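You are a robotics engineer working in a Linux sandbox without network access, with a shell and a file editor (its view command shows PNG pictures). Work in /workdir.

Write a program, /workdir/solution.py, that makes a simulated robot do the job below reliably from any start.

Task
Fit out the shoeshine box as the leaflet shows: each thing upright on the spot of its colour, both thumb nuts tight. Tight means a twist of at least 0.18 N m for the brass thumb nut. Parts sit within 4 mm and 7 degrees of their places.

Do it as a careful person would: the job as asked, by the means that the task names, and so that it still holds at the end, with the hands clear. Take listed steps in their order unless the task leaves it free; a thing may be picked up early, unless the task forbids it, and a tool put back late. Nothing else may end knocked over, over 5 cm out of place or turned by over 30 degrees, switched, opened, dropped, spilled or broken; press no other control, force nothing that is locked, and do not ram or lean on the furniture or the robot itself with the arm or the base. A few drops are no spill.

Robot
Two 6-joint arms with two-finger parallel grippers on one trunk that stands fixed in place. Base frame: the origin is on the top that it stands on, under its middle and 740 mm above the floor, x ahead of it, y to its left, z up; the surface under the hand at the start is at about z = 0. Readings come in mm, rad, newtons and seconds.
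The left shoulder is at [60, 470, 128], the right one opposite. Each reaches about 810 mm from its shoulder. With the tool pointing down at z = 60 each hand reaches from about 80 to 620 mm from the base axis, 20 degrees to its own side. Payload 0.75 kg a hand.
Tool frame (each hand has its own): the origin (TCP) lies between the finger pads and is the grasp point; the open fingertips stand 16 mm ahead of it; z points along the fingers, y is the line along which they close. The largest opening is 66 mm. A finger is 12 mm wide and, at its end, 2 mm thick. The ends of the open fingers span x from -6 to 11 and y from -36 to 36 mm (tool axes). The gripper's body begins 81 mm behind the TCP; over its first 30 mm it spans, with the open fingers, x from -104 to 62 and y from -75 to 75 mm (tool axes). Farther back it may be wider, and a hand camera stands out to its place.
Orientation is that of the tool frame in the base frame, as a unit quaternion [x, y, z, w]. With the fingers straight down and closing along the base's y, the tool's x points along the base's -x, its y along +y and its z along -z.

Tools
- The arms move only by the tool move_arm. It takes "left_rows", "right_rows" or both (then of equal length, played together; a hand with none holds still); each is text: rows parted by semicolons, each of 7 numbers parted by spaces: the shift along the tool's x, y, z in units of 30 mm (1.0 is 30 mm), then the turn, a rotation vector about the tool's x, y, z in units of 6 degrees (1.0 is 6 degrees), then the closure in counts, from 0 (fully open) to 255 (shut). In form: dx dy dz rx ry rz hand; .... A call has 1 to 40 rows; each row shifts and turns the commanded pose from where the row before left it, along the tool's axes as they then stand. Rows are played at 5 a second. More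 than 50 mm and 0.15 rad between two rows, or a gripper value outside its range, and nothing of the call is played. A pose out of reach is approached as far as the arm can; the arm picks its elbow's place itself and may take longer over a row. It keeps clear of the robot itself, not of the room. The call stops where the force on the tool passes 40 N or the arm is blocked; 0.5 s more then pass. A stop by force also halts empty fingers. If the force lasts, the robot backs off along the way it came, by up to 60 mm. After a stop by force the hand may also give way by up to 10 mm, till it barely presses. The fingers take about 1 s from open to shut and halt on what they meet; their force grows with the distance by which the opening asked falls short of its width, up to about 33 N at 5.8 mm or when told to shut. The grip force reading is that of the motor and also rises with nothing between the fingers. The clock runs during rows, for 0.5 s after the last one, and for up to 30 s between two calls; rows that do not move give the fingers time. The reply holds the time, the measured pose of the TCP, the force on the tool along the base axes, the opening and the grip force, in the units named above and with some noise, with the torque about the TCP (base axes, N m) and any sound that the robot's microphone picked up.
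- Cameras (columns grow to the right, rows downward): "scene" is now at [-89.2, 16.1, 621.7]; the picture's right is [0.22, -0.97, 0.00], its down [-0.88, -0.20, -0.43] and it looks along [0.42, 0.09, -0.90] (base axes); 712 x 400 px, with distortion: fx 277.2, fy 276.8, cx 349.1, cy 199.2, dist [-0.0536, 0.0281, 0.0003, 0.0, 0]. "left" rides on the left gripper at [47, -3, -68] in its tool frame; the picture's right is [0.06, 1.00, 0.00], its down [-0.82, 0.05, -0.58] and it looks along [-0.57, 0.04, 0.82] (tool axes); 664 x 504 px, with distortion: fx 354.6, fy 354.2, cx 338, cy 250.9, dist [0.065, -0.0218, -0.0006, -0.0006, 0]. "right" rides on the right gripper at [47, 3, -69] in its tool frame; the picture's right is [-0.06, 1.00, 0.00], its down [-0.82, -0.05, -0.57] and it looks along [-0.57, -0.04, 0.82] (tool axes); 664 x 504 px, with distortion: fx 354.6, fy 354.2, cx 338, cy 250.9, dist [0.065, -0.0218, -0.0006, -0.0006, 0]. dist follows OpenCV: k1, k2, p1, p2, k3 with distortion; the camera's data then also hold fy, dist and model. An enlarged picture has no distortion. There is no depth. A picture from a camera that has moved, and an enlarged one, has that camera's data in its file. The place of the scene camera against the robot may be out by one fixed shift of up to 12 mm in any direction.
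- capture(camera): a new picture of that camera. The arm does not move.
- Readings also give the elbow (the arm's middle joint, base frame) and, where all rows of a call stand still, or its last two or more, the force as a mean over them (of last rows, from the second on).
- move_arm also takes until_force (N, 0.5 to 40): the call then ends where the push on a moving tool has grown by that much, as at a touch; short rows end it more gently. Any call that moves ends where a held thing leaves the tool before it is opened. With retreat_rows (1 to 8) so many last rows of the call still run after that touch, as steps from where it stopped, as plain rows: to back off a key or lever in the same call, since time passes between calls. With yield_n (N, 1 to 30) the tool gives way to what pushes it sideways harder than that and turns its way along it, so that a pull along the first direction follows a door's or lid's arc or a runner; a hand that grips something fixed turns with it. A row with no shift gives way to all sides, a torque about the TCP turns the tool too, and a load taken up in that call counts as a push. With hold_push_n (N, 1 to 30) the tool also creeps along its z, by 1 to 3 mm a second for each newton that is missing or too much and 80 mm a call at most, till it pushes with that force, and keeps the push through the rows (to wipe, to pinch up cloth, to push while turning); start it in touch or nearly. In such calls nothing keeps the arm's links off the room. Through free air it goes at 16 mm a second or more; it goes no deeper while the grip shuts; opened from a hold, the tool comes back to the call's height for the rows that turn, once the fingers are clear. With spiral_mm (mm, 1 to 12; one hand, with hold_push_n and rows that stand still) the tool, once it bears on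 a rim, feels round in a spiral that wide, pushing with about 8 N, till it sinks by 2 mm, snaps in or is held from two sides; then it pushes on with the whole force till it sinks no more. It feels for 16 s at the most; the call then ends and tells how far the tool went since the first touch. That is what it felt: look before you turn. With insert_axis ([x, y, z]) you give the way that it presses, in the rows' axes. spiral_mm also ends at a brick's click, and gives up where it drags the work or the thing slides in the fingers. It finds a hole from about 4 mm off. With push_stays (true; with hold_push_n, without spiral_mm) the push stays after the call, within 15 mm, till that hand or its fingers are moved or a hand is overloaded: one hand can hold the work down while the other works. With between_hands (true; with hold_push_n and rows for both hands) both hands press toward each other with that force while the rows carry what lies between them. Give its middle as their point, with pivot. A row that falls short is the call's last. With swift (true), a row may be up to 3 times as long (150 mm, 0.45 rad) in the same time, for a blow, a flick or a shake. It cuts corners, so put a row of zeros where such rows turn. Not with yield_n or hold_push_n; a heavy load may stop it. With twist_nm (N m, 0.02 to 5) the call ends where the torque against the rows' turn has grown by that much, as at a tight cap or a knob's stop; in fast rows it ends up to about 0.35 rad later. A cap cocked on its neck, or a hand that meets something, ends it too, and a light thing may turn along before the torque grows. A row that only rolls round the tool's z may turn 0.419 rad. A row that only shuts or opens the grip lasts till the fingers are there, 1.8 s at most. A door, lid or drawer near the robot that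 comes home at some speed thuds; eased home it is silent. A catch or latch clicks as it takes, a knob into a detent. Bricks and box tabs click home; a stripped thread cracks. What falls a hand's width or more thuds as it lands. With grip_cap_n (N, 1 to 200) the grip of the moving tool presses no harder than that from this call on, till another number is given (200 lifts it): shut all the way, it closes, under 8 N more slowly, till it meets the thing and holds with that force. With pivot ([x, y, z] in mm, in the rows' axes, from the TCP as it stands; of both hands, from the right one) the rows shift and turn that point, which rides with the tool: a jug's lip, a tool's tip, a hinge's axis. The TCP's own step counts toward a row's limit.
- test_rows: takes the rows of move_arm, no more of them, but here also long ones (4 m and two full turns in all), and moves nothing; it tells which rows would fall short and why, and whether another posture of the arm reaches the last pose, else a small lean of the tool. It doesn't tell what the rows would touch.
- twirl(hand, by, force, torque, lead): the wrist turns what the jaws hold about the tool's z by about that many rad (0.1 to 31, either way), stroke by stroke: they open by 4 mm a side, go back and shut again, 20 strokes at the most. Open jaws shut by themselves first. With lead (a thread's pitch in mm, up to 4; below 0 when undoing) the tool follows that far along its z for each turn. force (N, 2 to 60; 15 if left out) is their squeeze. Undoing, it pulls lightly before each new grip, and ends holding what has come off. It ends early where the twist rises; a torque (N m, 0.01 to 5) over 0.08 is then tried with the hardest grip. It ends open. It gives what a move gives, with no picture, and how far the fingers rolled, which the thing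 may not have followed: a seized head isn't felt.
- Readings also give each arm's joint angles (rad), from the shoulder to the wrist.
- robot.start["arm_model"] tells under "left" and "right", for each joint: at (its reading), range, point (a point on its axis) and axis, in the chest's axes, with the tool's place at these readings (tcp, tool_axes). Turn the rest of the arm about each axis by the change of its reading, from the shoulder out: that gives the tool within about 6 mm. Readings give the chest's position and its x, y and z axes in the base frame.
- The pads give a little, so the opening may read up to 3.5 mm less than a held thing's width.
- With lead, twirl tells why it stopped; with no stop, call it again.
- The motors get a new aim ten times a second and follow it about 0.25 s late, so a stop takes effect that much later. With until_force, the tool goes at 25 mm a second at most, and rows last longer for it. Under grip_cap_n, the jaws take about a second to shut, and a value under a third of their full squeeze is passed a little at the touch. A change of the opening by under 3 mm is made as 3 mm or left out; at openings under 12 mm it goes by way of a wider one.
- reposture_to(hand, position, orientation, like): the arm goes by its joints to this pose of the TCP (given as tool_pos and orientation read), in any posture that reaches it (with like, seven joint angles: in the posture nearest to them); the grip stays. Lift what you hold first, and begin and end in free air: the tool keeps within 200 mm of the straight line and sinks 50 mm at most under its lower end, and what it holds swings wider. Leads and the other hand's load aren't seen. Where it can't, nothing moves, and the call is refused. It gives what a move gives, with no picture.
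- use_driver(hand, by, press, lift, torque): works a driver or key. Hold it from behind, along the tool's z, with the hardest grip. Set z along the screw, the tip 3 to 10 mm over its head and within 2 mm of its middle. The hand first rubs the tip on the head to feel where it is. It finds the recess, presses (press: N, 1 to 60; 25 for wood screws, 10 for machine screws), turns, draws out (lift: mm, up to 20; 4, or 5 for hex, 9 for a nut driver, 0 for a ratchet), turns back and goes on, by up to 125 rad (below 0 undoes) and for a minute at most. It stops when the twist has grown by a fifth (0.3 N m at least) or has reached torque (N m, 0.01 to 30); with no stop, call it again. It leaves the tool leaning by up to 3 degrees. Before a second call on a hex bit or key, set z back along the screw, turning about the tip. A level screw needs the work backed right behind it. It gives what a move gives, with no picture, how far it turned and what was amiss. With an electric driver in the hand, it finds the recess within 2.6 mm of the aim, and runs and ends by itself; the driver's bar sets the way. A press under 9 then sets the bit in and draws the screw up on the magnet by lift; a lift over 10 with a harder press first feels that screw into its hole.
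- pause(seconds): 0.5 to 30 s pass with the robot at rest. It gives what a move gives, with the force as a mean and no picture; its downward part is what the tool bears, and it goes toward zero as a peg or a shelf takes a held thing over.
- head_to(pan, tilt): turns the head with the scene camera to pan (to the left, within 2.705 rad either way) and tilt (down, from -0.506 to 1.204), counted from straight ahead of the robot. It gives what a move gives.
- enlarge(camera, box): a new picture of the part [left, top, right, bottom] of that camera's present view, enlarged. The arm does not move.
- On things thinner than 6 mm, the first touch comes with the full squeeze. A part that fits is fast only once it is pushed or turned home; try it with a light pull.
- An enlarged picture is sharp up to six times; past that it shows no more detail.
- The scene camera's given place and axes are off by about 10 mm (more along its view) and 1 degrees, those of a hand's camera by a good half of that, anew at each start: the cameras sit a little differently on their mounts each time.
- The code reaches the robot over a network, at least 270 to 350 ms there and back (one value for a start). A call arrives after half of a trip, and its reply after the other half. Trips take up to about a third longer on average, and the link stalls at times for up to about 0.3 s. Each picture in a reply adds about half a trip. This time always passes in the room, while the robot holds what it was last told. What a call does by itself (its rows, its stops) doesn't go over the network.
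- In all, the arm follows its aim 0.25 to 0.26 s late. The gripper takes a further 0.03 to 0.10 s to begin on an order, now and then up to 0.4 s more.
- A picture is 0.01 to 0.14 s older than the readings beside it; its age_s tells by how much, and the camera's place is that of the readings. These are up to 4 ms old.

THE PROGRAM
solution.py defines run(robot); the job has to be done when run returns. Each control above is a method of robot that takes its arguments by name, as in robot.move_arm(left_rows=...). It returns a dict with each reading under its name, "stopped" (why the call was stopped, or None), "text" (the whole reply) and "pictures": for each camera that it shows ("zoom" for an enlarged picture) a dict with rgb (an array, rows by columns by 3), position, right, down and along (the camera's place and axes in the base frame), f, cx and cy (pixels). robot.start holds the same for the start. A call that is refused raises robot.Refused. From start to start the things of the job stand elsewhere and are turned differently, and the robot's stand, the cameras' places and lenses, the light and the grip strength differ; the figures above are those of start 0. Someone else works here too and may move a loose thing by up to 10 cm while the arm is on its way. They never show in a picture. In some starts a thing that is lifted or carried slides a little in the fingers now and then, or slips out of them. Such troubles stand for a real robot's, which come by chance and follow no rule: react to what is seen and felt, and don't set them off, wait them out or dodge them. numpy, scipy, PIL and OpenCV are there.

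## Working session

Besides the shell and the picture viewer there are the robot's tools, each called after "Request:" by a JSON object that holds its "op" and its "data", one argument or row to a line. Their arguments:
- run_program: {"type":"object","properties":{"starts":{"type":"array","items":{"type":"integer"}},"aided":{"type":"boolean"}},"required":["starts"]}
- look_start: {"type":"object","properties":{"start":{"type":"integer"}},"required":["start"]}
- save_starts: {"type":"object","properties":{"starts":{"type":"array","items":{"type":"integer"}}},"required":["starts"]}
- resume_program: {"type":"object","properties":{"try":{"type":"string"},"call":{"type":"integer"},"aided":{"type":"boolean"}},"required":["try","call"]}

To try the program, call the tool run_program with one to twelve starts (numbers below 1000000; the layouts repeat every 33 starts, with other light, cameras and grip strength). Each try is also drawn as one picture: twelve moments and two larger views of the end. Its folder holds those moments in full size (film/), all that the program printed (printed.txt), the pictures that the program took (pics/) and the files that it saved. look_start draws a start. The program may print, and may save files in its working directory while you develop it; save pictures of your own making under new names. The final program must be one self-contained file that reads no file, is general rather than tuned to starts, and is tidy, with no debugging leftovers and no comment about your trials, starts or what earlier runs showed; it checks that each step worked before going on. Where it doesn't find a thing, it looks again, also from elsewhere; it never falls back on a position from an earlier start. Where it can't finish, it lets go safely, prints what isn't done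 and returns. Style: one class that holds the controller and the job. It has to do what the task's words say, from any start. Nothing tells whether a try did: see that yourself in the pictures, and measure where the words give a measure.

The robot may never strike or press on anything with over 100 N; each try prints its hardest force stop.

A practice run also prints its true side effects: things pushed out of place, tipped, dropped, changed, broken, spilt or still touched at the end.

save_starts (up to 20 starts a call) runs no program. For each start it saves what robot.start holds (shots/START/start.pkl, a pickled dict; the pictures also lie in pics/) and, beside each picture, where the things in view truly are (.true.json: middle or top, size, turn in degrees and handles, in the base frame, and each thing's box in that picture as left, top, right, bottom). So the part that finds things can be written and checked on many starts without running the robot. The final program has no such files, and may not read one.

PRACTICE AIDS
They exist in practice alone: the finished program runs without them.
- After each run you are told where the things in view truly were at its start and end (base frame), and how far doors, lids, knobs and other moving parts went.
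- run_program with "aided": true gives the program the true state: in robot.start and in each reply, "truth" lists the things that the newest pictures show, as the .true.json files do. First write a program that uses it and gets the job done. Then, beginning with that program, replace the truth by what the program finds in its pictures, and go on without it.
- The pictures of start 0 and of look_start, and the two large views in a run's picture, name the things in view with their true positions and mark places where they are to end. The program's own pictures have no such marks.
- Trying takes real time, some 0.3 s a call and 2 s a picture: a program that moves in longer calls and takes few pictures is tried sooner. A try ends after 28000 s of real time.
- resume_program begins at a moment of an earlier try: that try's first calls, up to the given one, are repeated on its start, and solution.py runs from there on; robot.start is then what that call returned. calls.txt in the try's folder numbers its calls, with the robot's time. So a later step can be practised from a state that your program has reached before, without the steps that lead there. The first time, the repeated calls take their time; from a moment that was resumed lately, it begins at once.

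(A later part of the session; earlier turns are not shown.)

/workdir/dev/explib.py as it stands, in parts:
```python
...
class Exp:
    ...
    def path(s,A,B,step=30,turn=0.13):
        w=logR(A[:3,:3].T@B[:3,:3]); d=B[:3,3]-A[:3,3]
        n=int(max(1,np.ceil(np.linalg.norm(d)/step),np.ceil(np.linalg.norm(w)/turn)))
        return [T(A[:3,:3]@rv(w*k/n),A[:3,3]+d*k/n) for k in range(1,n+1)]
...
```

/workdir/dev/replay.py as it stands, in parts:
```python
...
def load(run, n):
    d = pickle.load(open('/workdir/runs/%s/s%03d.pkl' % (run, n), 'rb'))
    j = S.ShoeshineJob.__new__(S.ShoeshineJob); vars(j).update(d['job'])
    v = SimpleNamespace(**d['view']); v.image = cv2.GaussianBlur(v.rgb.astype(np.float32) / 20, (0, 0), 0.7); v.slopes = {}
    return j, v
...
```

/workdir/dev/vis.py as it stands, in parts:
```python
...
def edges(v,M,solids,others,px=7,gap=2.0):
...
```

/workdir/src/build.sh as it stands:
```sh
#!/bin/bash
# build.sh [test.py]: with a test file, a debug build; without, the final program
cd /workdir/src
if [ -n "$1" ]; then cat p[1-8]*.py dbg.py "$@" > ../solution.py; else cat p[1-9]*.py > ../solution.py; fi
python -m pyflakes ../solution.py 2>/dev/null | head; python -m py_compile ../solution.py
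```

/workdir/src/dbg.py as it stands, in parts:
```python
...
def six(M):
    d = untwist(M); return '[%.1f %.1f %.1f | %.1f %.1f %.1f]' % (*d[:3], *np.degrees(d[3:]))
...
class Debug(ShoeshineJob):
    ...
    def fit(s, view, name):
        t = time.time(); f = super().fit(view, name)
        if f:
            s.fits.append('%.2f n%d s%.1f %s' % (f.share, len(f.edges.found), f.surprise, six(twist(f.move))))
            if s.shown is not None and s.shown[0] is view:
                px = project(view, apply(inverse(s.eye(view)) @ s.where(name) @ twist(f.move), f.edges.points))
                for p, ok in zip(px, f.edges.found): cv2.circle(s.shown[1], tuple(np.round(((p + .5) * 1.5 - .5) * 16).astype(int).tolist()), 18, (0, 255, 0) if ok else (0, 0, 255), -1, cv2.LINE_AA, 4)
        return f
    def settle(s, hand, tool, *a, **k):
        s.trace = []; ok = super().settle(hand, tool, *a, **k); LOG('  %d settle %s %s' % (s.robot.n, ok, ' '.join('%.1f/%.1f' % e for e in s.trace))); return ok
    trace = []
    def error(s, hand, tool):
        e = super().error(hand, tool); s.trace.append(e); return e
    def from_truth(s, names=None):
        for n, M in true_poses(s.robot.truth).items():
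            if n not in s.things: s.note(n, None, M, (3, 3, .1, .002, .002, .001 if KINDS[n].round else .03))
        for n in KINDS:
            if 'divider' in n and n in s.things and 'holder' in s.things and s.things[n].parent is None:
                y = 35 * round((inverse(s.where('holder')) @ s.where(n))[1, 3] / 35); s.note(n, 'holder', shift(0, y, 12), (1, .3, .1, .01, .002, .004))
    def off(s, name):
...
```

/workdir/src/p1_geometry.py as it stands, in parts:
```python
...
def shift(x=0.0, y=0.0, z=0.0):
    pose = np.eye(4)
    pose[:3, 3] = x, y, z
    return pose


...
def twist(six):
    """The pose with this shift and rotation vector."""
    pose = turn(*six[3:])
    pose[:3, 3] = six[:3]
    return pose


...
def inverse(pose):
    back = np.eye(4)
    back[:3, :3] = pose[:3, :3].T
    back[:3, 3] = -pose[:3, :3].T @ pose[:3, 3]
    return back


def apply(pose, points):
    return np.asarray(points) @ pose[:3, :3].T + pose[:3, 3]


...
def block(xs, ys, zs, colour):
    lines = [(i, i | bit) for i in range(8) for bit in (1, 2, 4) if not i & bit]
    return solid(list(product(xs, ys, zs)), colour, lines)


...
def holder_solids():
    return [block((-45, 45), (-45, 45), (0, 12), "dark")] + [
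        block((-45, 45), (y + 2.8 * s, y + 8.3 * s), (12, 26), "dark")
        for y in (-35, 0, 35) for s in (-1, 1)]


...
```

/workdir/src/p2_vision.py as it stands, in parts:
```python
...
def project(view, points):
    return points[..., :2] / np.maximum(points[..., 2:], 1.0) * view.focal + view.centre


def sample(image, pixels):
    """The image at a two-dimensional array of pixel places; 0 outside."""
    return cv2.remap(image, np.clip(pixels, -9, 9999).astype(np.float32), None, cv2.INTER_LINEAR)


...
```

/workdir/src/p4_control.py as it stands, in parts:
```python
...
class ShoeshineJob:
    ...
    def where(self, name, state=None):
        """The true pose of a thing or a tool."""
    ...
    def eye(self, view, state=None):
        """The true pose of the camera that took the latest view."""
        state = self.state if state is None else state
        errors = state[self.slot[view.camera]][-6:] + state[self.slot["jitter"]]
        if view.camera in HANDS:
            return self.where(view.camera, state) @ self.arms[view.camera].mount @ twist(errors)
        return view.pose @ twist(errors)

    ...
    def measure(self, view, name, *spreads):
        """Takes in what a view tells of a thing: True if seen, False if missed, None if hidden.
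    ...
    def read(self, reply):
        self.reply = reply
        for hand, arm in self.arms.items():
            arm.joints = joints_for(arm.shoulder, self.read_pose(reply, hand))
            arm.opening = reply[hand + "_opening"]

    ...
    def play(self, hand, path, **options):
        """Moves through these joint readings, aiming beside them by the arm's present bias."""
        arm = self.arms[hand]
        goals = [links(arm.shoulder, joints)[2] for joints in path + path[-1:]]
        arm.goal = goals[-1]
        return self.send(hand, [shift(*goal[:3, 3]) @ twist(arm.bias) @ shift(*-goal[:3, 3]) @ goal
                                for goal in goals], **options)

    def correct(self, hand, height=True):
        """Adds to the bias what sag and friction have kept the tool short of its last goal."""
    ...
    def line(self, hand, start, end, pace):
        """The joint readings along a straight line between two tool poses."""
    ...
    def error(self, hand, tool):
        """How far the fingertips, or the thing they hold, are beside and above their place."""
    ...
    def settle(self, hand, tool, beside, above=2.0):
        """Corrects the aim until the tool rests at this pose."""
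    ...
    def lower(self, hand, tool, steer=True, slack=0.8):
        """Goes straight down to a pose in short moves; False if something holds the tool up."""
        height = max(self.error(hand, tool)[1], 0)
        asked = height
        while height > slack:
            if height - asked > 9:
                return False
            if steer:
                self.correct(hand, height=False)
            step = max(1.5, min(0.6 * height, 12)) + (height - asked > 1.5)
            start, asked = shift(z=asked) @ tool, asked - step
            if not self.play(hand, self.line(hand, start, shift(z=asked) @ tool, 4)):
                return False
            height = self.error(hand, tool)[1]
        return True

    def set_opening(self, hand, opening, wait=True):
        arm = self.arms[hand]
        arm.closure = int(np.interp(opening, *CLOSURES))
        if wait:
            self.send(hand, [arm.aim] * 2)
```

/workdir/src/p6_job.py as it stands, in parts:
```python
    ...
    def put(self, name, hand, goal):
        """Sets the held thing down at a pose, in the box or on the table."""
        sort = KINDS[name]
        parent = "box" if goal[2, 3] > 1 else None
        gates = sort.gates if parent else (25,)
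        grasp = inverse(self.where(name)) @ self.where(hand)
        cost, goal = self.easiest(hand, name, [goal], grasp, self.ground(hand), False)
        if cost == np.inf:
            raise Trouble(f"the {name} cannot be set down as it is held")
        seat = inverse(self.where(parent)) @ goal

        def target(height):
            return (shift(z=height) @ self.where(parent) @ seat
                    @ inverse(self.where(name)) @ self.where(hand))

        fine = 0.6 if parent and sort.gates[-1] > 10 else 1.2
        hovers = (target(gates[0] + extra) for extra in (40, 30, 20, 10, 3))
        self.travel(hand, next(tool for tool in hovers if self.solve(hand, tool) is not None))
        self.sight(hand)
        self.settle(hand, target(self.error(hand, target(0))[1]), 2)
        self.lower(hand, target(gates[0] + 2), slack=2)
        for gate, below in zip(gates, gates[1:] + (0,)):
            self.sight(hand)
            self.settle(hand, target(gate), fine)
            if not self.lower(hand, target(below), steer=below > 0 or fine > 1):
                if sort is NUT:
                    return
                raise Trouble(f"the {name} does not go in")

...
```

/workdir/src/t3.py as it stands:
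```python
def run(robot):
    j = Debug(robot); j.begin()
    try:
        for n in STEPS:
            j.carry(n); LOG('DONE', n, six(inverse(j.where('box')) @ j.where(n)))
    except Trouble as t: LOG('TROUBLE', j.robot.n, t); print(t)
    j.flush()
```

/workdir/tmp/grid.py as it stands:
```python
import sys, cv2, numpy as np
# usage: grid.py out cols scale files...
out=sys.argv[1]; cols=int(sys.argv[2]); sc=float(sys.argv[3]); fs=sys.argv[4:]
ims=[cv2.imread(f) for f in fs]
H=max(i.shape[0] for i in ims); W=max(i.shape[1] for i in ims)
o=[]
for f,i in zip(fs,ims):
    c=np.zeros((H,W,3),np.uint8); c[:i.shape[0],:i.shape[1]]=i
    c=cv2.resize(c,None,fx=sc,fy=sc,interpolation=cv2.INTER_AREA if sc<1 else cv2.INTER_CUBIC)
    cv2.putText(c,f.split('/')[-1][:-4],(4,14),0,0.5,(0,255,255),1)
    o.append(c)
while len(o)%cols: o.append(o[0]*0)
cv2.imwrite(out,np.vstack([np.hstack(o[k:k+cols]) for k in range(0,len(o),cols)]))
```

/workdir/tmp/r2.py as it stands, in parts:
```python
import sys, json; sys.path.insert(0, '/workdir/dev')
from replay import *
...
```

```bash
cd /workdir; sed -n '/PLAN/,$p' runs/015_start0/log.txt | cut -c1-260; grep -n "holder\|divider" runs/015_start21/log.txt | cut -c1-260
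```

```text
== 28 PLAN long divider left cost 0.3 direct True grasp [-11.4 -0.0 38.8 | 0.0 180.0 -0.0]
   30 left sees holder: False  0.36 n230 s2.6 [-2.3 4.4 0.5 | -0.0 0.1 0.0] // 0.32 n270 s1.8 [2.4 -6.3 0.6 | -0.0 0.1 -1.1]  OFF -1.1 -2.4 0.0 yaw 0.5
   30 left sees long divider: True  0.61 n111 s1.5 [0.4 -0.9 0.6 | 0.1 -0.0 0.3]  OFF -2.0 -0.7 0.1 yaw 0.7
   32 left sees long divider: True  0.72 n117 s0.9 [-0.1 0.1 0.3 | 0.2 0.0 0.0]  OFF -2.0 -0.6 0.1 yaw 0.7
  32 settle True 1.4/2.7
  37 lower True 1.4/39.7 0.6/30.8 1.3/17.8 0.3/5.9 0.7/2.0 0.3/-1.0 f [0.4, 0.1, 1.9]
  37 settle True 0.3/-1.0
  38 opening 0.0 -> 3.9 force 33.0
   40 left sees long divider: True  0.89 n173 s1.6 [-1.0 -0.2 0.9 | 1.3 0.6 0.3] // 0.90 n185 s1.4 [-1.4 -1.0 1.2 | 0.2 0.8 0.3] // 0.95 n134 s1.0 [-1.1 -1.2 0.9 | -0.2 0.6 0.2]  OFF -0.5 0.4 1.2 yaw 0.6
  in hand [-14.4 -0.3 19.8 | -1.4 -0.6 -0.3] opening 3.9
   43 left sees long divider: True  0.55 n182 s2.8 [0.5 -0.4 -1.1 | -0.2 -0.6 -0.2] // 0.62 n191 s3.3 [-0.9 -0.5 -6.7 | -0.4 4.0 -0.2] // 0.66 n193 s1.2 [-0.9 -0.5 -6.7 | -0.5 4.3 -0.2]  OFF 0.6 0.2 0.1 yaw -0.4
  in hand [-15.5 -0.1 25.4 | -0.9 -4.9 -0.1] opening 3.9
   43 left sees box: True  0.89 n417 s1.2 [-0.1 0.1 -0.4 | -0.0 0.0 0.0] // 0.89 n417 s1.2 [-0.1 0.1 -0.4 | -0.0 0.0 0.0]  OFF -0.5 -0.4 -0.6 yaw -0.2
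   44 scene sees box: True  0.95 n1102 s1.6 [0.3 -0.3 -0.4 | -0.1 0.0 -0.0]  OFF -0.5 -0.5 -0.7 yaw -0.2
   44 scene sees long divider: True  0.77 n237 s2.9 [0.5 0.0 -0.2 | -0.1 -1.1 0.0] // 0.78 n235 s0.5 [0.5 -0.1 -0.0 | -0.1 -1.1 0.1]  OFF 0.7 -0.1 0.2 yaw -0.4
  45 settle True 3.6/-0.0 1.0/-1.9
  50 lower True 1.0/22.4 1.1/10.6 0.6/7.2 2.4/5.1 0.5/3.3 0.4/1.8 f [0.5, 0.7, 1.5]
   51 left sees long divider: True  0.72 n183 s1.6 [-0.4 -0.1 -0.2 | -0.1 -0.3 0.1] // 0.63 n178 s0.5 [-0.6 -0.0 0.2 | -0.1 0.8 0.1] // 0.70 n182 s0.6 [1.2 -0.3 -1.4 | -0.5 -2.5 0.1]  OFF 0.1 -0.2 0.3 yaw -0.1
  in hand [-15.2 -0.0 26.2 | -0.8 -3.5 -0.1] opening 3.9
   51 left sees box: True  0.93 n443 s0.9 [0.2 -0.1 -0.1 | -0.0 -0.0 0.0]  OFF -0.6 -0.7 -0.7 yaw -0.2
   52 scene sees box: True  0.96 n967 s1.2 [-0.0 -0.1 -0.3 | -0.0 0.0 -0.0]  OFF -0.6 -0.7 -0.7 yaw -0.2
   52 scene sees long divider: True  0.96 n240 s1.9 [0.2 -0.0 0.1 | -0.0 0.2 -0.1]  OFF 0.1 -0.3 0.4 yaw -0.2
  59 settle True 0.6/3.6 1.1/1.2 1.4/-0.5 1.0/-1.1 1.1/-0.8 2.0/-0.8 1.4/-1.3 0.7/-1.8
  67 lower True 0.7/78.2 0.9/67.1 1.4/59.4 1.7/47.9 1.0/34.5 0.4/22.4 0.8/9.3 0.3/1.7 0.6/-2.8 f [1.2, -3.3, 1.8]
   68 left sees long divider: True  0.57 n196 s2.3 [0.2 -0.1 -0.5 | 0.0 0.5 -0.0] // 0.95 n187 s2.8 [-0.8 -0.2 -6.7 | -0.2 1.9 0.1]  OFF -0.8 -0.4 0.2 yaw -0.2
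  in hand [-15.6 0.0 32.3 | -0.4 -5.5 -0.3] opening 3.9
   68 left sees box: True  0.86 n498 s1.3 [0.0 0.1 -0.3 | -0.0 0.0 0.0] // 0.86 n498 s1.3 [0.0 0.1 -0.3 | -0.0 0.0 0.0]  OFF -0.6 -0.6 -0.7 yaw -0.2
   69 scene sees box: True  0.94 n996 s0.7 [0.0 -0.1 -0.2 | -0.0 0.0 -0.0]  OFF -0.6 -0.6 -0.7 yaw -0.2
   69 scene sees long divider: True  0.98 n204 s1.8 [0.0 0.2 -0.2 | 0.2 0.1 -0.0]  OFF -0.8 -0.5 0.4 yaw -0.2
  73 settle True 1.0/-9.4 1.2/-8.2 1.7/-2.5 2.4/-0.8 0.5/-0.6
  75 lower False 0.5/33.4 1.7/27.9 2.1/21.4 f [-2.5, 4.1, 8.7]
TROUBLE 75 the long divider does not go in
15:   8 scene sees holder: True  0.58 n162 s3.2 [4.1 10.3 0.4 | -0.0 0.1 -0.0]  OFF 6.0 -5.7 0.0 yaw 0.3
16:   8 scene sees long divider: False  0.15 n125 s1.9 [-0.1 -0.2 -0.1 | 0.4 0.0 -0.6]  OFF 5.5 -6.6 0.0 yaw 0.3
17:   8 scene sees short divider 1: False  0.35 n69 s3.2 [1.9 -0.6 -0.1 | 1.3 0.0 0.1]  OFF 5.5 -5.8 0.0 yaw 0.3
18:   8 scene sees short divider 2: False  0.24 n71 s5.5 [0.6 -1.0 -0.2 | 2.5 0.0 -0.7]  OFF 6.0 -5.7 0.0 yaw 0.3
44:== 32 PLAN long divider left cost 0.3 direct True grasp [-11.4 -0.0 38.8 | 0.0 180.0 -0.0]
45:   34 left sees holder: False  0.33 n218 s3.1 [1.0 -6.4 0.4 | -0.1 0.0 0.2] // 0.26 n208 s3.7 [12.9 15.2 -0.1 | 0.0 -0.0 0.3]  OFF 8.3 -5.4 0.0 yaw 0.1
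46:   34 left sees long divider: False  0.41 n126 s5.2 [-3.9 -8.3 0.2 | 0.5 -0.1 -1.6]  OFF 7.8 -6.4 0.0 yaw 0.1
47:TROUBLE 34 the long divider is not where it was
```

```bash
cd /workdir; python tmp/grid.py tmp/g.png 2 0.9 runs/015_start0/v030_left.jpg runs/015_start21/v034_left.jpg runs/015_start0/v069_scene.jpg runs/015_start0/v068_left.jpg
```

```text
(no output)
```

View /workdir/tmp/g.png

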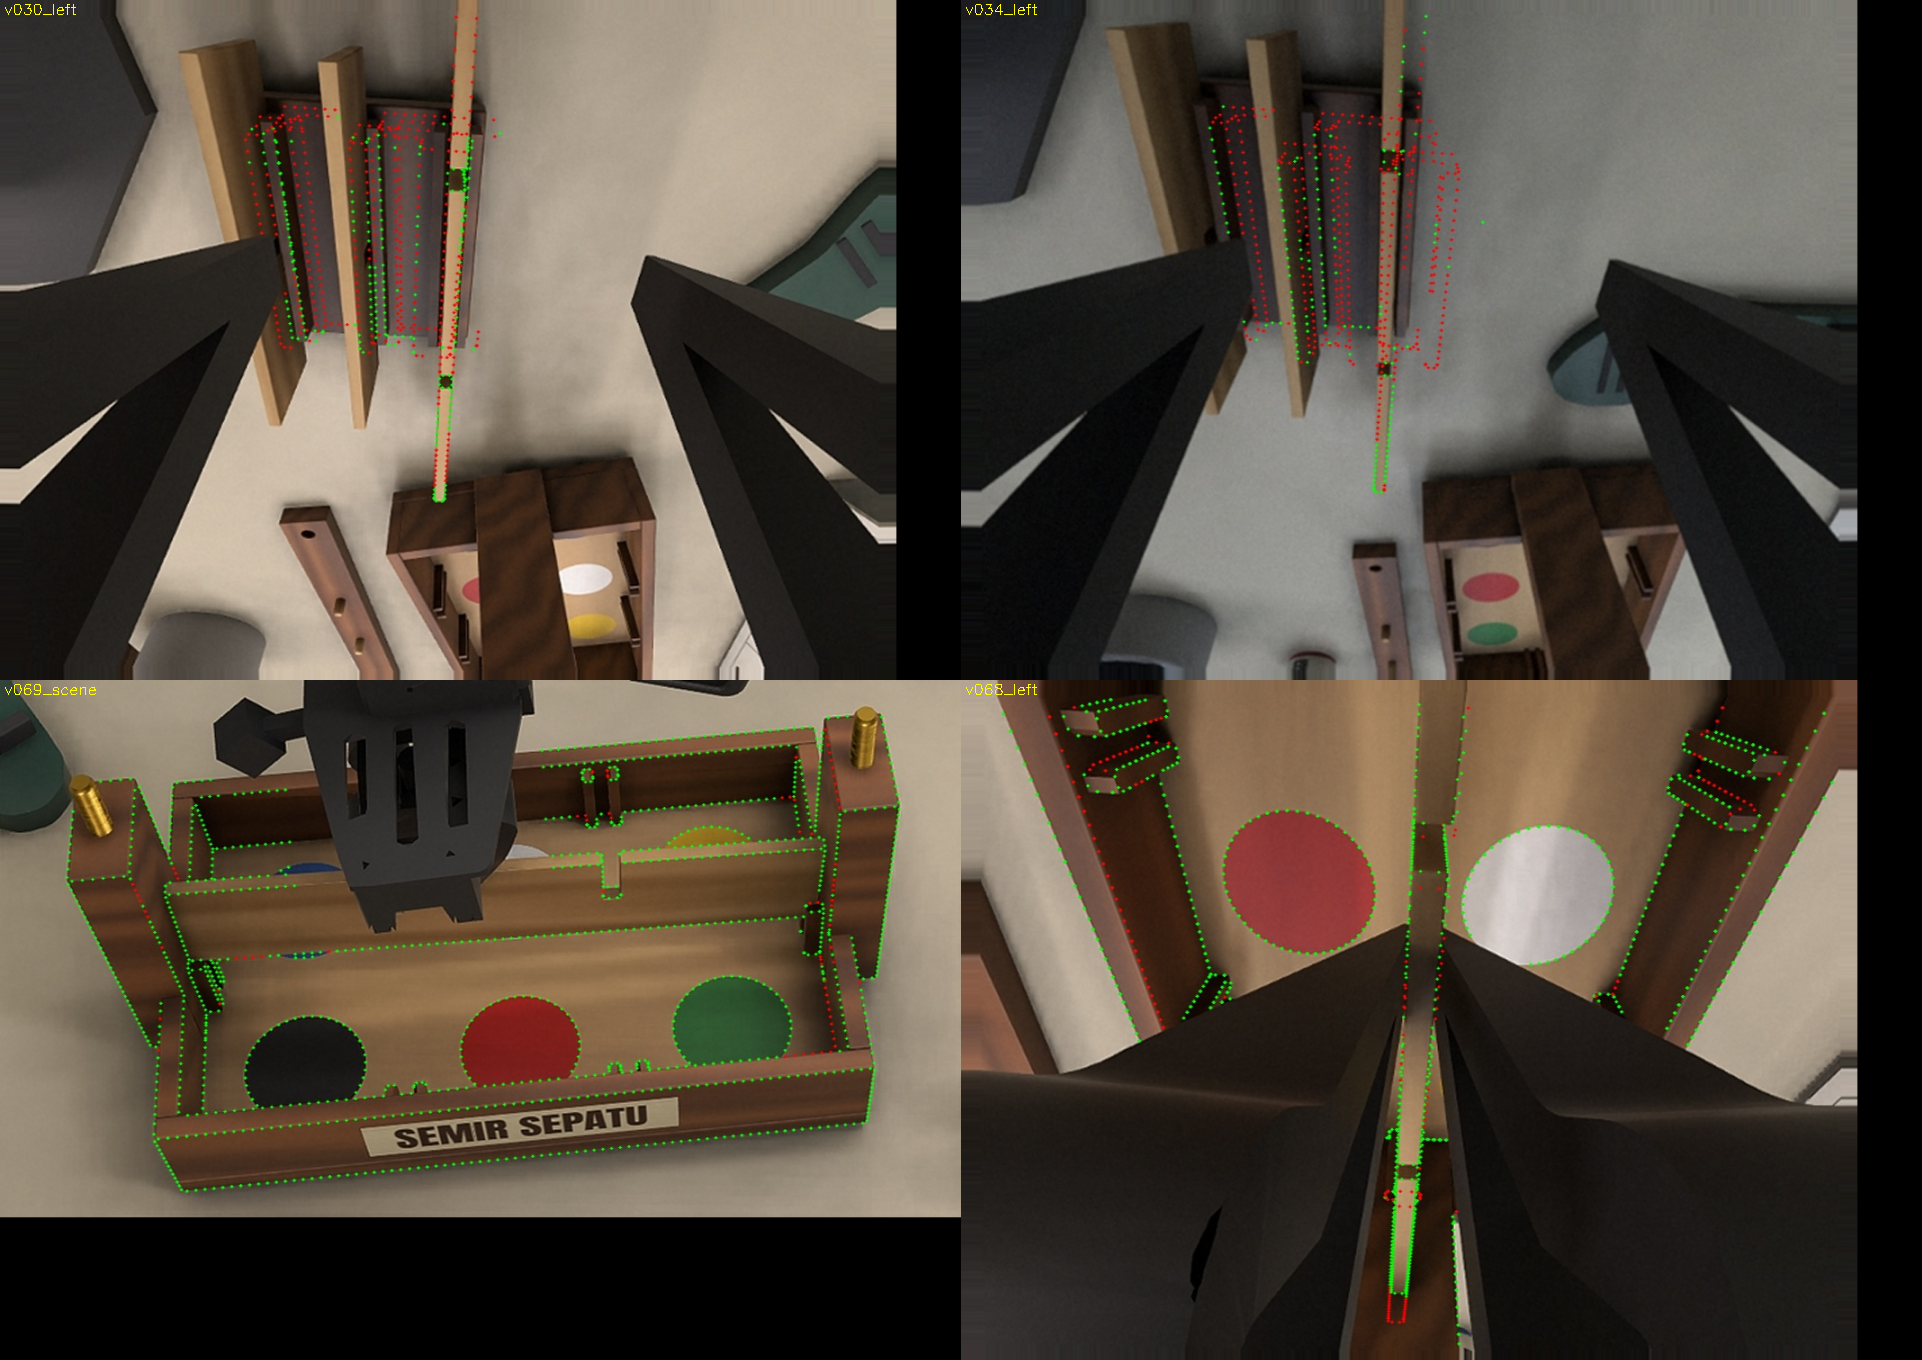

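```bash
cd /workdir; python - <<'EOF'
import json
t=json.load(open('shots/0/pics/000_scene.true.json'))
if isinstance(t, dict): t = t.get('things', t)
for x in t:
    if 'holder' in x['name'] or 'footrest' in x['name'] or 'nut' in x['name']: print(x)
EOF
cat > tmp/r1.py <<'EOF'
import sys; sys.path.insert(0, '/workdir/dev')
from replay import *
j, v = load('015_start0', 30)
for n in ('long divider', 'short divider 1', 'short divider 2'): print(j.measure(v, n))
P = inverse(j.eye(v)) @ j.where('holder')
# top view rectified at several heights
outs = []
for z in (0, 12, 26):
    xs, ys = np.meshgrid(np.arange(-65, 65, .2), np.arange(-60, 60, .2), indexing='ij')
    px = project(v, apply(P, np.stack([xs, ys, 0 * xs + z], -1)))
    im = sample(v.rgb[:, :, ::-1].copy(), px); im = np.clip(im.astype(float) * 1.8, 0, 255).astype(np.uint8)
    for k in range(-60, 61, 10):
        cv2.line(im, (int((k + 60) * 5), 0), (int((k + 60) * 5), 12), (0, 255, 255)); cv2.putText(im, str(k), (int((k + 60) * 5) - 8, 24), 0, .35, (0, 255, 255))
        cv2.line(im, (0, int((k + 65) * 5)), (12, int((k + 65) * 5)), (0, 255, 255)); cv2.putText(im, str(k), (14, int((k + 65) * 5) + 4), 0, .35, (0, 255, 255))
    outs.append(im)
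cv2.imwrite('tmp/g.png', np.hstack(outs))
EOF
python tmp/r1.py
```

```text
{'name': 'green footrest', 'centre': [433.0, 331.0, 11.0], 'size': [168.0, 61.0, 22.0], 'yaw': 42.0, 'tilt': 0, 'foot_top_z': [0.0, 22.0], 'box': [268, 92, 302, 132]}
{'name': 'brass thumb nut', 'centre': [255.0, -382.0, 8.0], 'size': [30.0, 30.0, 16.0], 'yaw': -102.0, 'tilt': 0, 'foot_top_z': [0.0, 16.0], 'box': [533, 209, 548, 222]}
{'name': 'brass thumb nut', 'centre': [495.0, -344.0, 8.0], 'size': [30.0, 30.0, 16.0], 'yaw': 14.0, 'tilt': 0, 'foot_top_z': [0.0, 16.0], 'box': [515, 130, 528, 141]}
{'name': 'wooden divider holder', 'centre': [231.0, 374.0, 13.0], 'size': [100.0, 90.0, 26.0], 'yaw': -100.0, 'tilt': 0, 'foot_top_z': [0.0, 26.0], 'box': [219, 145, 269, 185]}
True
True
True
```

View /workdir/tmp/g.png

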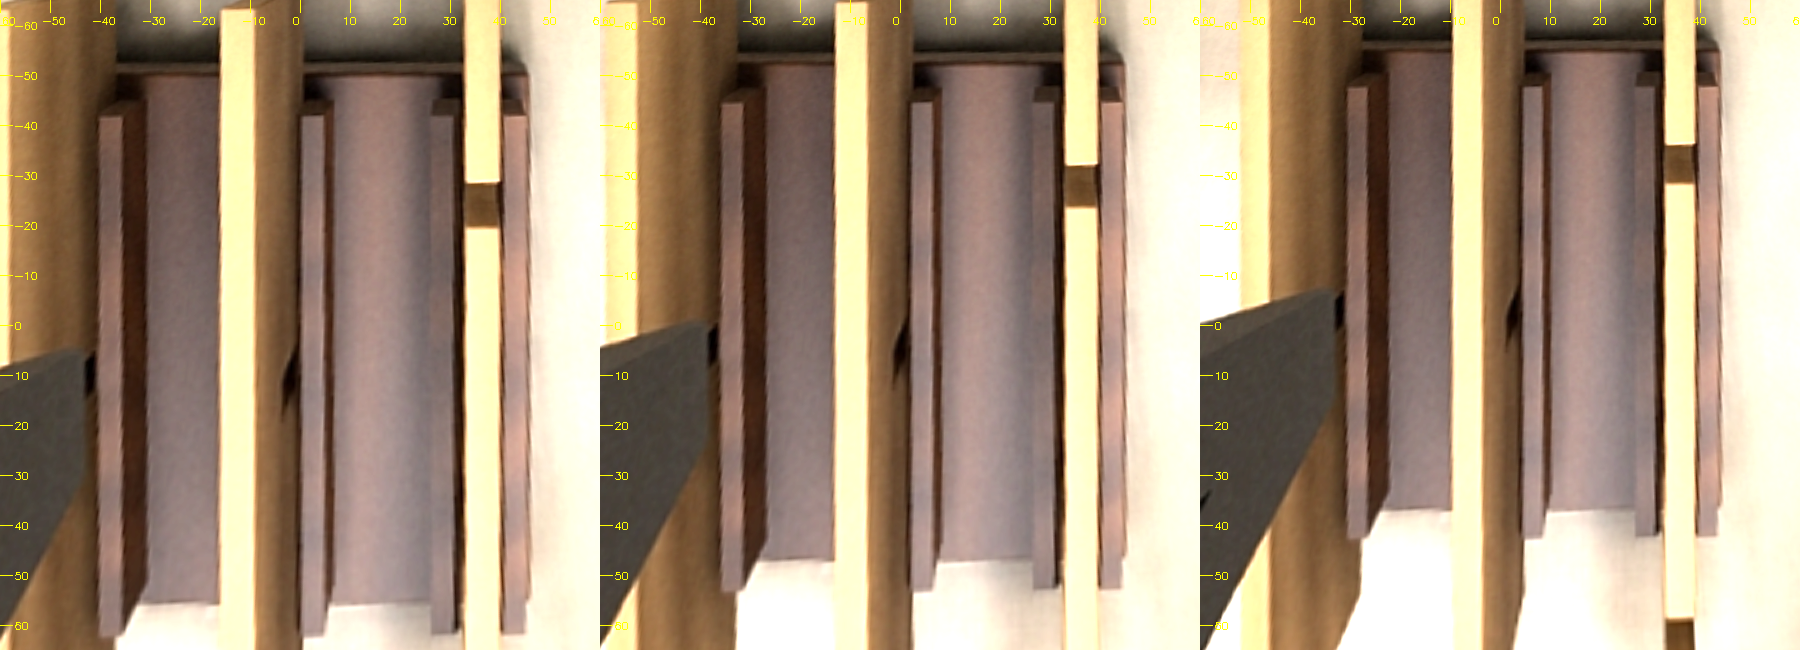

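```bash
cd /workdir; python - <<'EOF'
p='src/p1_geometry.py'; s=open(p).read()
s=s.replace('''    return [block((-45, 45), (-45, 45), (0, 12), "dark")] + [
        block((-45, 45), (y + 2.8 * s, y + 8.3 * s), (12, 26), "dark")''','''    return [block((-50, 50), (-45, 45), (0, 12), "dark")] + [
        block((-45, 45), (y + 4.2 * s, y + 8.2 * s), (12, 26), "dark")''')
open(p,'w').write(s)
p='src/p4_control.py'; s=open(p).read()
old=s[s.index("        height = max(self.error(hand, tool)[1], 0)"):s.index("    def set_opening")]
new='''        height = asked = self.error(hand, tool)[1]
        stalled = 0
        while height > slack:
            if stalled > (8 if self.reply[hand + "_contact_force"][2] > 9 else 16):
                return False
            if steer:
                self.correct(hand, height=False)
            step = max(1.5, min(0.6 * height, 12)) + (height - asked > 1.5)
            if stalled:
                step = min(step, 5)
            start, asked = shift(z=asked) @ tool, asked - step
            if not self.play(hand, self.line(hand, start, shift(z=asked) @ tool, 4)):
                return False
            sunk, height = height - self.error(hand, tool)[1], self.error(hand, tool)[1]
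            stalled = stalled + step - sunk if sunk < 0.3 * step else 0
        return True

'''
s=s.replace(old,new)
open(p,'w').write(s)
p='src/p6_job.py'; s=open(p).read()
s=s.replace("            self.settle(hand, target(gate), fine)\n","            self.settle(hand, target(min(gate + 1, self.error(hand, target(0))[1])), fine, 3)\n")
open(p,'w').write(s)
p='src/dbg.py'; s=open(p).read()
s=s.replace("(1, .3, .1, .01, .002, .004))","(1, .5, .1, .01, .002, .006))")
s=s.replace('''        e = super().error(hand, tool); s.trace.append(e); return e''','''        e = super().error(hand, tool); t = (*e, s.reply[hand + '_contact_force'][2])
        if not s.trace or s.trace[-1] != t: s.trace.append(t)
        return e''')
s=s.replace("'%.1f/%.1f' % e","'%.1f/%.1f(%.0f)' % e")
s=s.replace("s.fits.append('%.2f n%d s%.1f %s' % (f.share, len(f.edges.found), f.surprise, six(twist(f.move))))","s.fits.append('%.2f n%d s%.1f %s' % (f.share, len(f.edges.found), f.surprise, six(twist(f.move)) if f.surprise > 1.5 or s.fits else ''))")
s=s.replace('''            if s.shown is not None and s.shown[0] is view:
''','''            if s.shown is not None and s.shown[0] is view and len(s.fits) == 1:
''')
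open(p,'w').write(s)
EOF
src/build.sh t3.py
```

```text
(no output)
```

Request:
{"op": "run_program", "data": {
  "starts": [0,21],
  "aided": true
}}

```text
start 0: the program ran to its end; ended at 90 s after 30 calls; force stops 0; side effects: none; picture: runs/016_start0/film.png
truly, at the start (base frame, mm): shoeshine box middle [297.0, 81.0, 74.0], turned -83.0 degrees; long divider middle [266.0, 369.0, 34.0], turned -100.0 degrees; short divider middle [197.0, 380.0, 34.0], turned -100.0 degrees; short divider middle [231.0, 374.0, 34.0], turned -100.0 degrees; blue cleaner bottle middle [386.0, -298.0, 48.0], turned 89.0 degrees; white whitener bottle middle [352.0, -358.0, 48.0], turned -14.0 degrees; yellow dauber brush middle [231.0, -120.0, 39.0], turned 125.0 degrees; black cream jar middle [139.0, -281.0, 28.0], turned -74.0 degrees; red cream jar middle [179.0, -206.0, 28.0], turned 151.0 degrees; green cream jar middle [271.0, -255.0, 28.0], turned 126.0 degrees; bridge bar middle [144.0, 42.0, 12.0], turned -90.0 degrees; green footrest middle [433.0, 331.0, 11.0], turned 42.0 degrees; brass thumb nut middle [255.0, -382.0, 8.0], turned -102.0 degrees; brass thumb nut middle [495.0, -344.0, 8.0], turned 14.0 degrees; leaflet middle [573.0, -40.0, 133.0], turned -91.0 degrees; wooden divider holder middle [231.0, 374.0, 13.0], turned -100.0 degrees
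truly, at the end (base frame, mm): shoeshine box middle [297.0, 81.0, 74.0], turned -83.0 degrees; long divider middle [266.0, 369.0, 34.0], turned -100.0 degrees; short divider middle [197.0, 380.0, 34.0], turned -100.0 degrees; short divider middle [231.0, 374.0, 34.0], turned -100.0 degrees; blue cleaner bottle middle [386.0, -298.0, 48.0], turned 89.0 degrees; white whitener bottle middle [352.0, -358.0, 48.0], turned -14.0 degrees; yellow dauber brush middle [231.0, -120.0, 39.0], turned 125.0 degrees; black cream jar middle [139.0, -281.0, 28.0], turned -74.0 degrees; red cream jar middle [179.0, -206.0, 28.0], turned 151.0 degrees; green cream jar middle [271.0, -255.0, 28.0], turned 126.0 degrees; bridge bar middle [144.0, 42.0, 12.0], turned -90.0 degrees; green footrest middle [433.0, 331.0, 11.0], turned 42.0 degrees; brass thumb nut middle [255.0, -382.0, 8.0], turned -102.0 degrees; brass thumb nut middle [495.0, -344.0, 8.0], turned 14.0 degrees; wooden divider holder middle [231.0, 374.0, 13.0], turned -100.0 degrees
the long divider is not where it was

start 21: the program ran to its end; ended at 101 s after 34 calls; force stops 0; side effects: none; picture: runs/016_start21/film.png
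truly, at the start (base frame, mm): shoeshine box middle [323.0, 42.0, 74.0], turned -90.0 degrees; long divider middle [252.0, 341.0, 34.0], turned -100.0 degrees; short divider middle [183.0, 352.0, 34.0], turned -100.0 degrees; short divider middle [217.0, 346.0, 34.0], turned -100.0 degrees; blue cleaner bottle middle [481.0, -284.0, 48.0], turned 153.0 degrees; white whitener bottle middle [364.0, -334.0, 48.0], turned 134.0 degrees; yellow dauber brush middle [398.0, -144.0, 39.0], turned -45.0 degrees; black cream jar middle [215.0, -356.0, 28.0], turned 101.0 degrees; red cream jar middle [114.0, -96.0, 28.0], turned -167.0 degrees; green cream jar middle [299.0, -171.0, 28.0], turned -65.0 degrees; bridge bar middle [197.0, -44.0, 12.0], turned -93.0 degrees; green footrest middle [408.0, 255.0, 11.0], turned 177.0 degrees; brass thumb nut middle [194.0, -294.0, 8.0], turned 5.0 degrees; brass thumb nut middle [487.0, -350.0, 8.0], turned 132.0 degrees; leaflet middle [626.0, 36.0, 133.0], turned -88.0 degrees; wooden divider holder middle [217.0, 346.0, 13.0], turned -100.0 degrees
truly, at the end (base frame, mm): shoeshine box middle [323.0, 42.0, 74.0], turned -90.0 degrees; long divider middle [252.0, 341.0, 34.0], turned -100.0 degrees; short divider middle [183.0, 352.0, 34.0], turned -100.0 degrees; short divider middle [217.0, 346.0, 34.0], turned -100.0 degrees; blue cleaner bottle middle [481.0, -284.0, 48.0], turned 153.0 degrees; white whitener bottle middle [364.0, -334.0, 48.0], turned 134.0 degrees; yellow dauber brush middle [398.0, -144.0, 39.0], turned -45.0 degrees; black cream jar middle [215.0, -356.0, 28.0], turned 101.0 degrees; red cream jar middle [114.0, -96.0, 28.0], turned -167.0 degrees; green cream jar middle [299.0, -171.0, 28.0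], turned -65.0 degrees; bridge bar middle [197.0, -44.0, 12.0], turned -93.0 degrees; green footrest middle [408.0, 255.0, 11.0], turned 177.0 degrees; brass thumb nut middle [194.0, -294.0, 8.0], turned 5.0 degrees; brass thumb nut middle [487.0, -350.0, 8.0], turned 132.0 degrees; wooden divider holder middle [217.0, 346.0, 13.0], turned -100.0 degrees
the long divider is not where it was
```

```bash
cd /workdir; grep -n "holder\|divider" runs/016_start*/log.txt | cut -c5-230; python tmp/grid.py tmp/g.png 2 0.8 runs/016_start0/v030_left.jpg runs/016_start21/v034_left.jpg runs/016_start0/v008_scene.jpg runs/016_start21/v008_scene.jpg
```

```text
/016_start0/log.txt:15:   8 scene sees holder: True  0.71 n177 s0.6   OFF 0.3 0.9 -0.0 yaw 0.4
/016_start0/log.txt:16:   8 scene sees long divider: True  0.82 n128 s0.7   OFF -0.3 -0.2 -0.0 yaw 0.4
/016_start0/log.txt:17:   8 scene sees short divider 1: True  0.76 n74 s0.7   OFF -0.3 0.3 0.0 yaw 0.6
/016_start0/log.txt:18:   8 scene sees short divider 2: True  0.72 n73 s0.5   OFF 0.3 0.6 -0.0 yaw 0.6
/016_start0/log.txt:40:== 28 PLAN long divider left cost 0.3 direct True grasp [-11.4 0.0 38.8 | 0.0 180.0 -0.0]
/016_start0/log.txt:41:   30 left sees holder: True  0.57 n268 s1.5  // 0.57 n267 s0.7 [2.2 2.0 0.0 | -0.0 0.0 -0.1]  OFF 1.2 -1.8 -0.0 yaw 0.5
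/016_start0/log.txt:42:   30 left sees long divider: False  0.33 n151 s6.7 [0.5 -0.9 -0.5 | -0.3 -0.2 -1.3]  OFF 0.6 -2.7 -0.0 yaw 0.4
/016_start0/log.txt:43:TROUBLE 30 the long divider is not where it was
/016_start21/log.txt:15:   8 scene sees holder: True  0.66 n177 s0.5   OFF 0.0 0.7 -0.0 yaw 0.1
/016_start21/log.txt:16:   8 scene sees long divider: True  0.83 n126 s0.4   OFF -0.6 -0.3 -0.0 yaw 0.1
/016_start21/log.txt:17:   8 scene sees short divider 1: True  0.87 n71 s0.6   OFF -0.5 0.7 0.0 yaw 0.3
/016_start21/log.txt:18:   8 scene sees short divider 2: True  0.71 n72 s0.7   OFF 0.0 0.5 -0.0 yaw 0.4
/016_start21/log.txt:44:== 32 PLAN long divider left cost 0.3 direct True grasp [-11.4 0.0 38.8 | 0.0 180.0 -0.0]
/016_start21/log.txt:45:   34 left sees holder: True  0.50 n263 s1.3  // 0.50 n265 s0.6 [1.7 2.0 -0.1 | 0.0 0.0 -0.1]  OFF 2.4 -1.1 -0.0 yaw 0.1
/016_start21/log.txt:46:   34 left sees long divider: False  0.44 n127 s7.9 [0.8 -1.3 -0.6 | 0.1 -0.2 -1.0]  OFF 1.8 -2.2 -0.0 yaw 0.1
/016_start21/log.txt:47:TROUBLE 34 the long divider is not where it was
```

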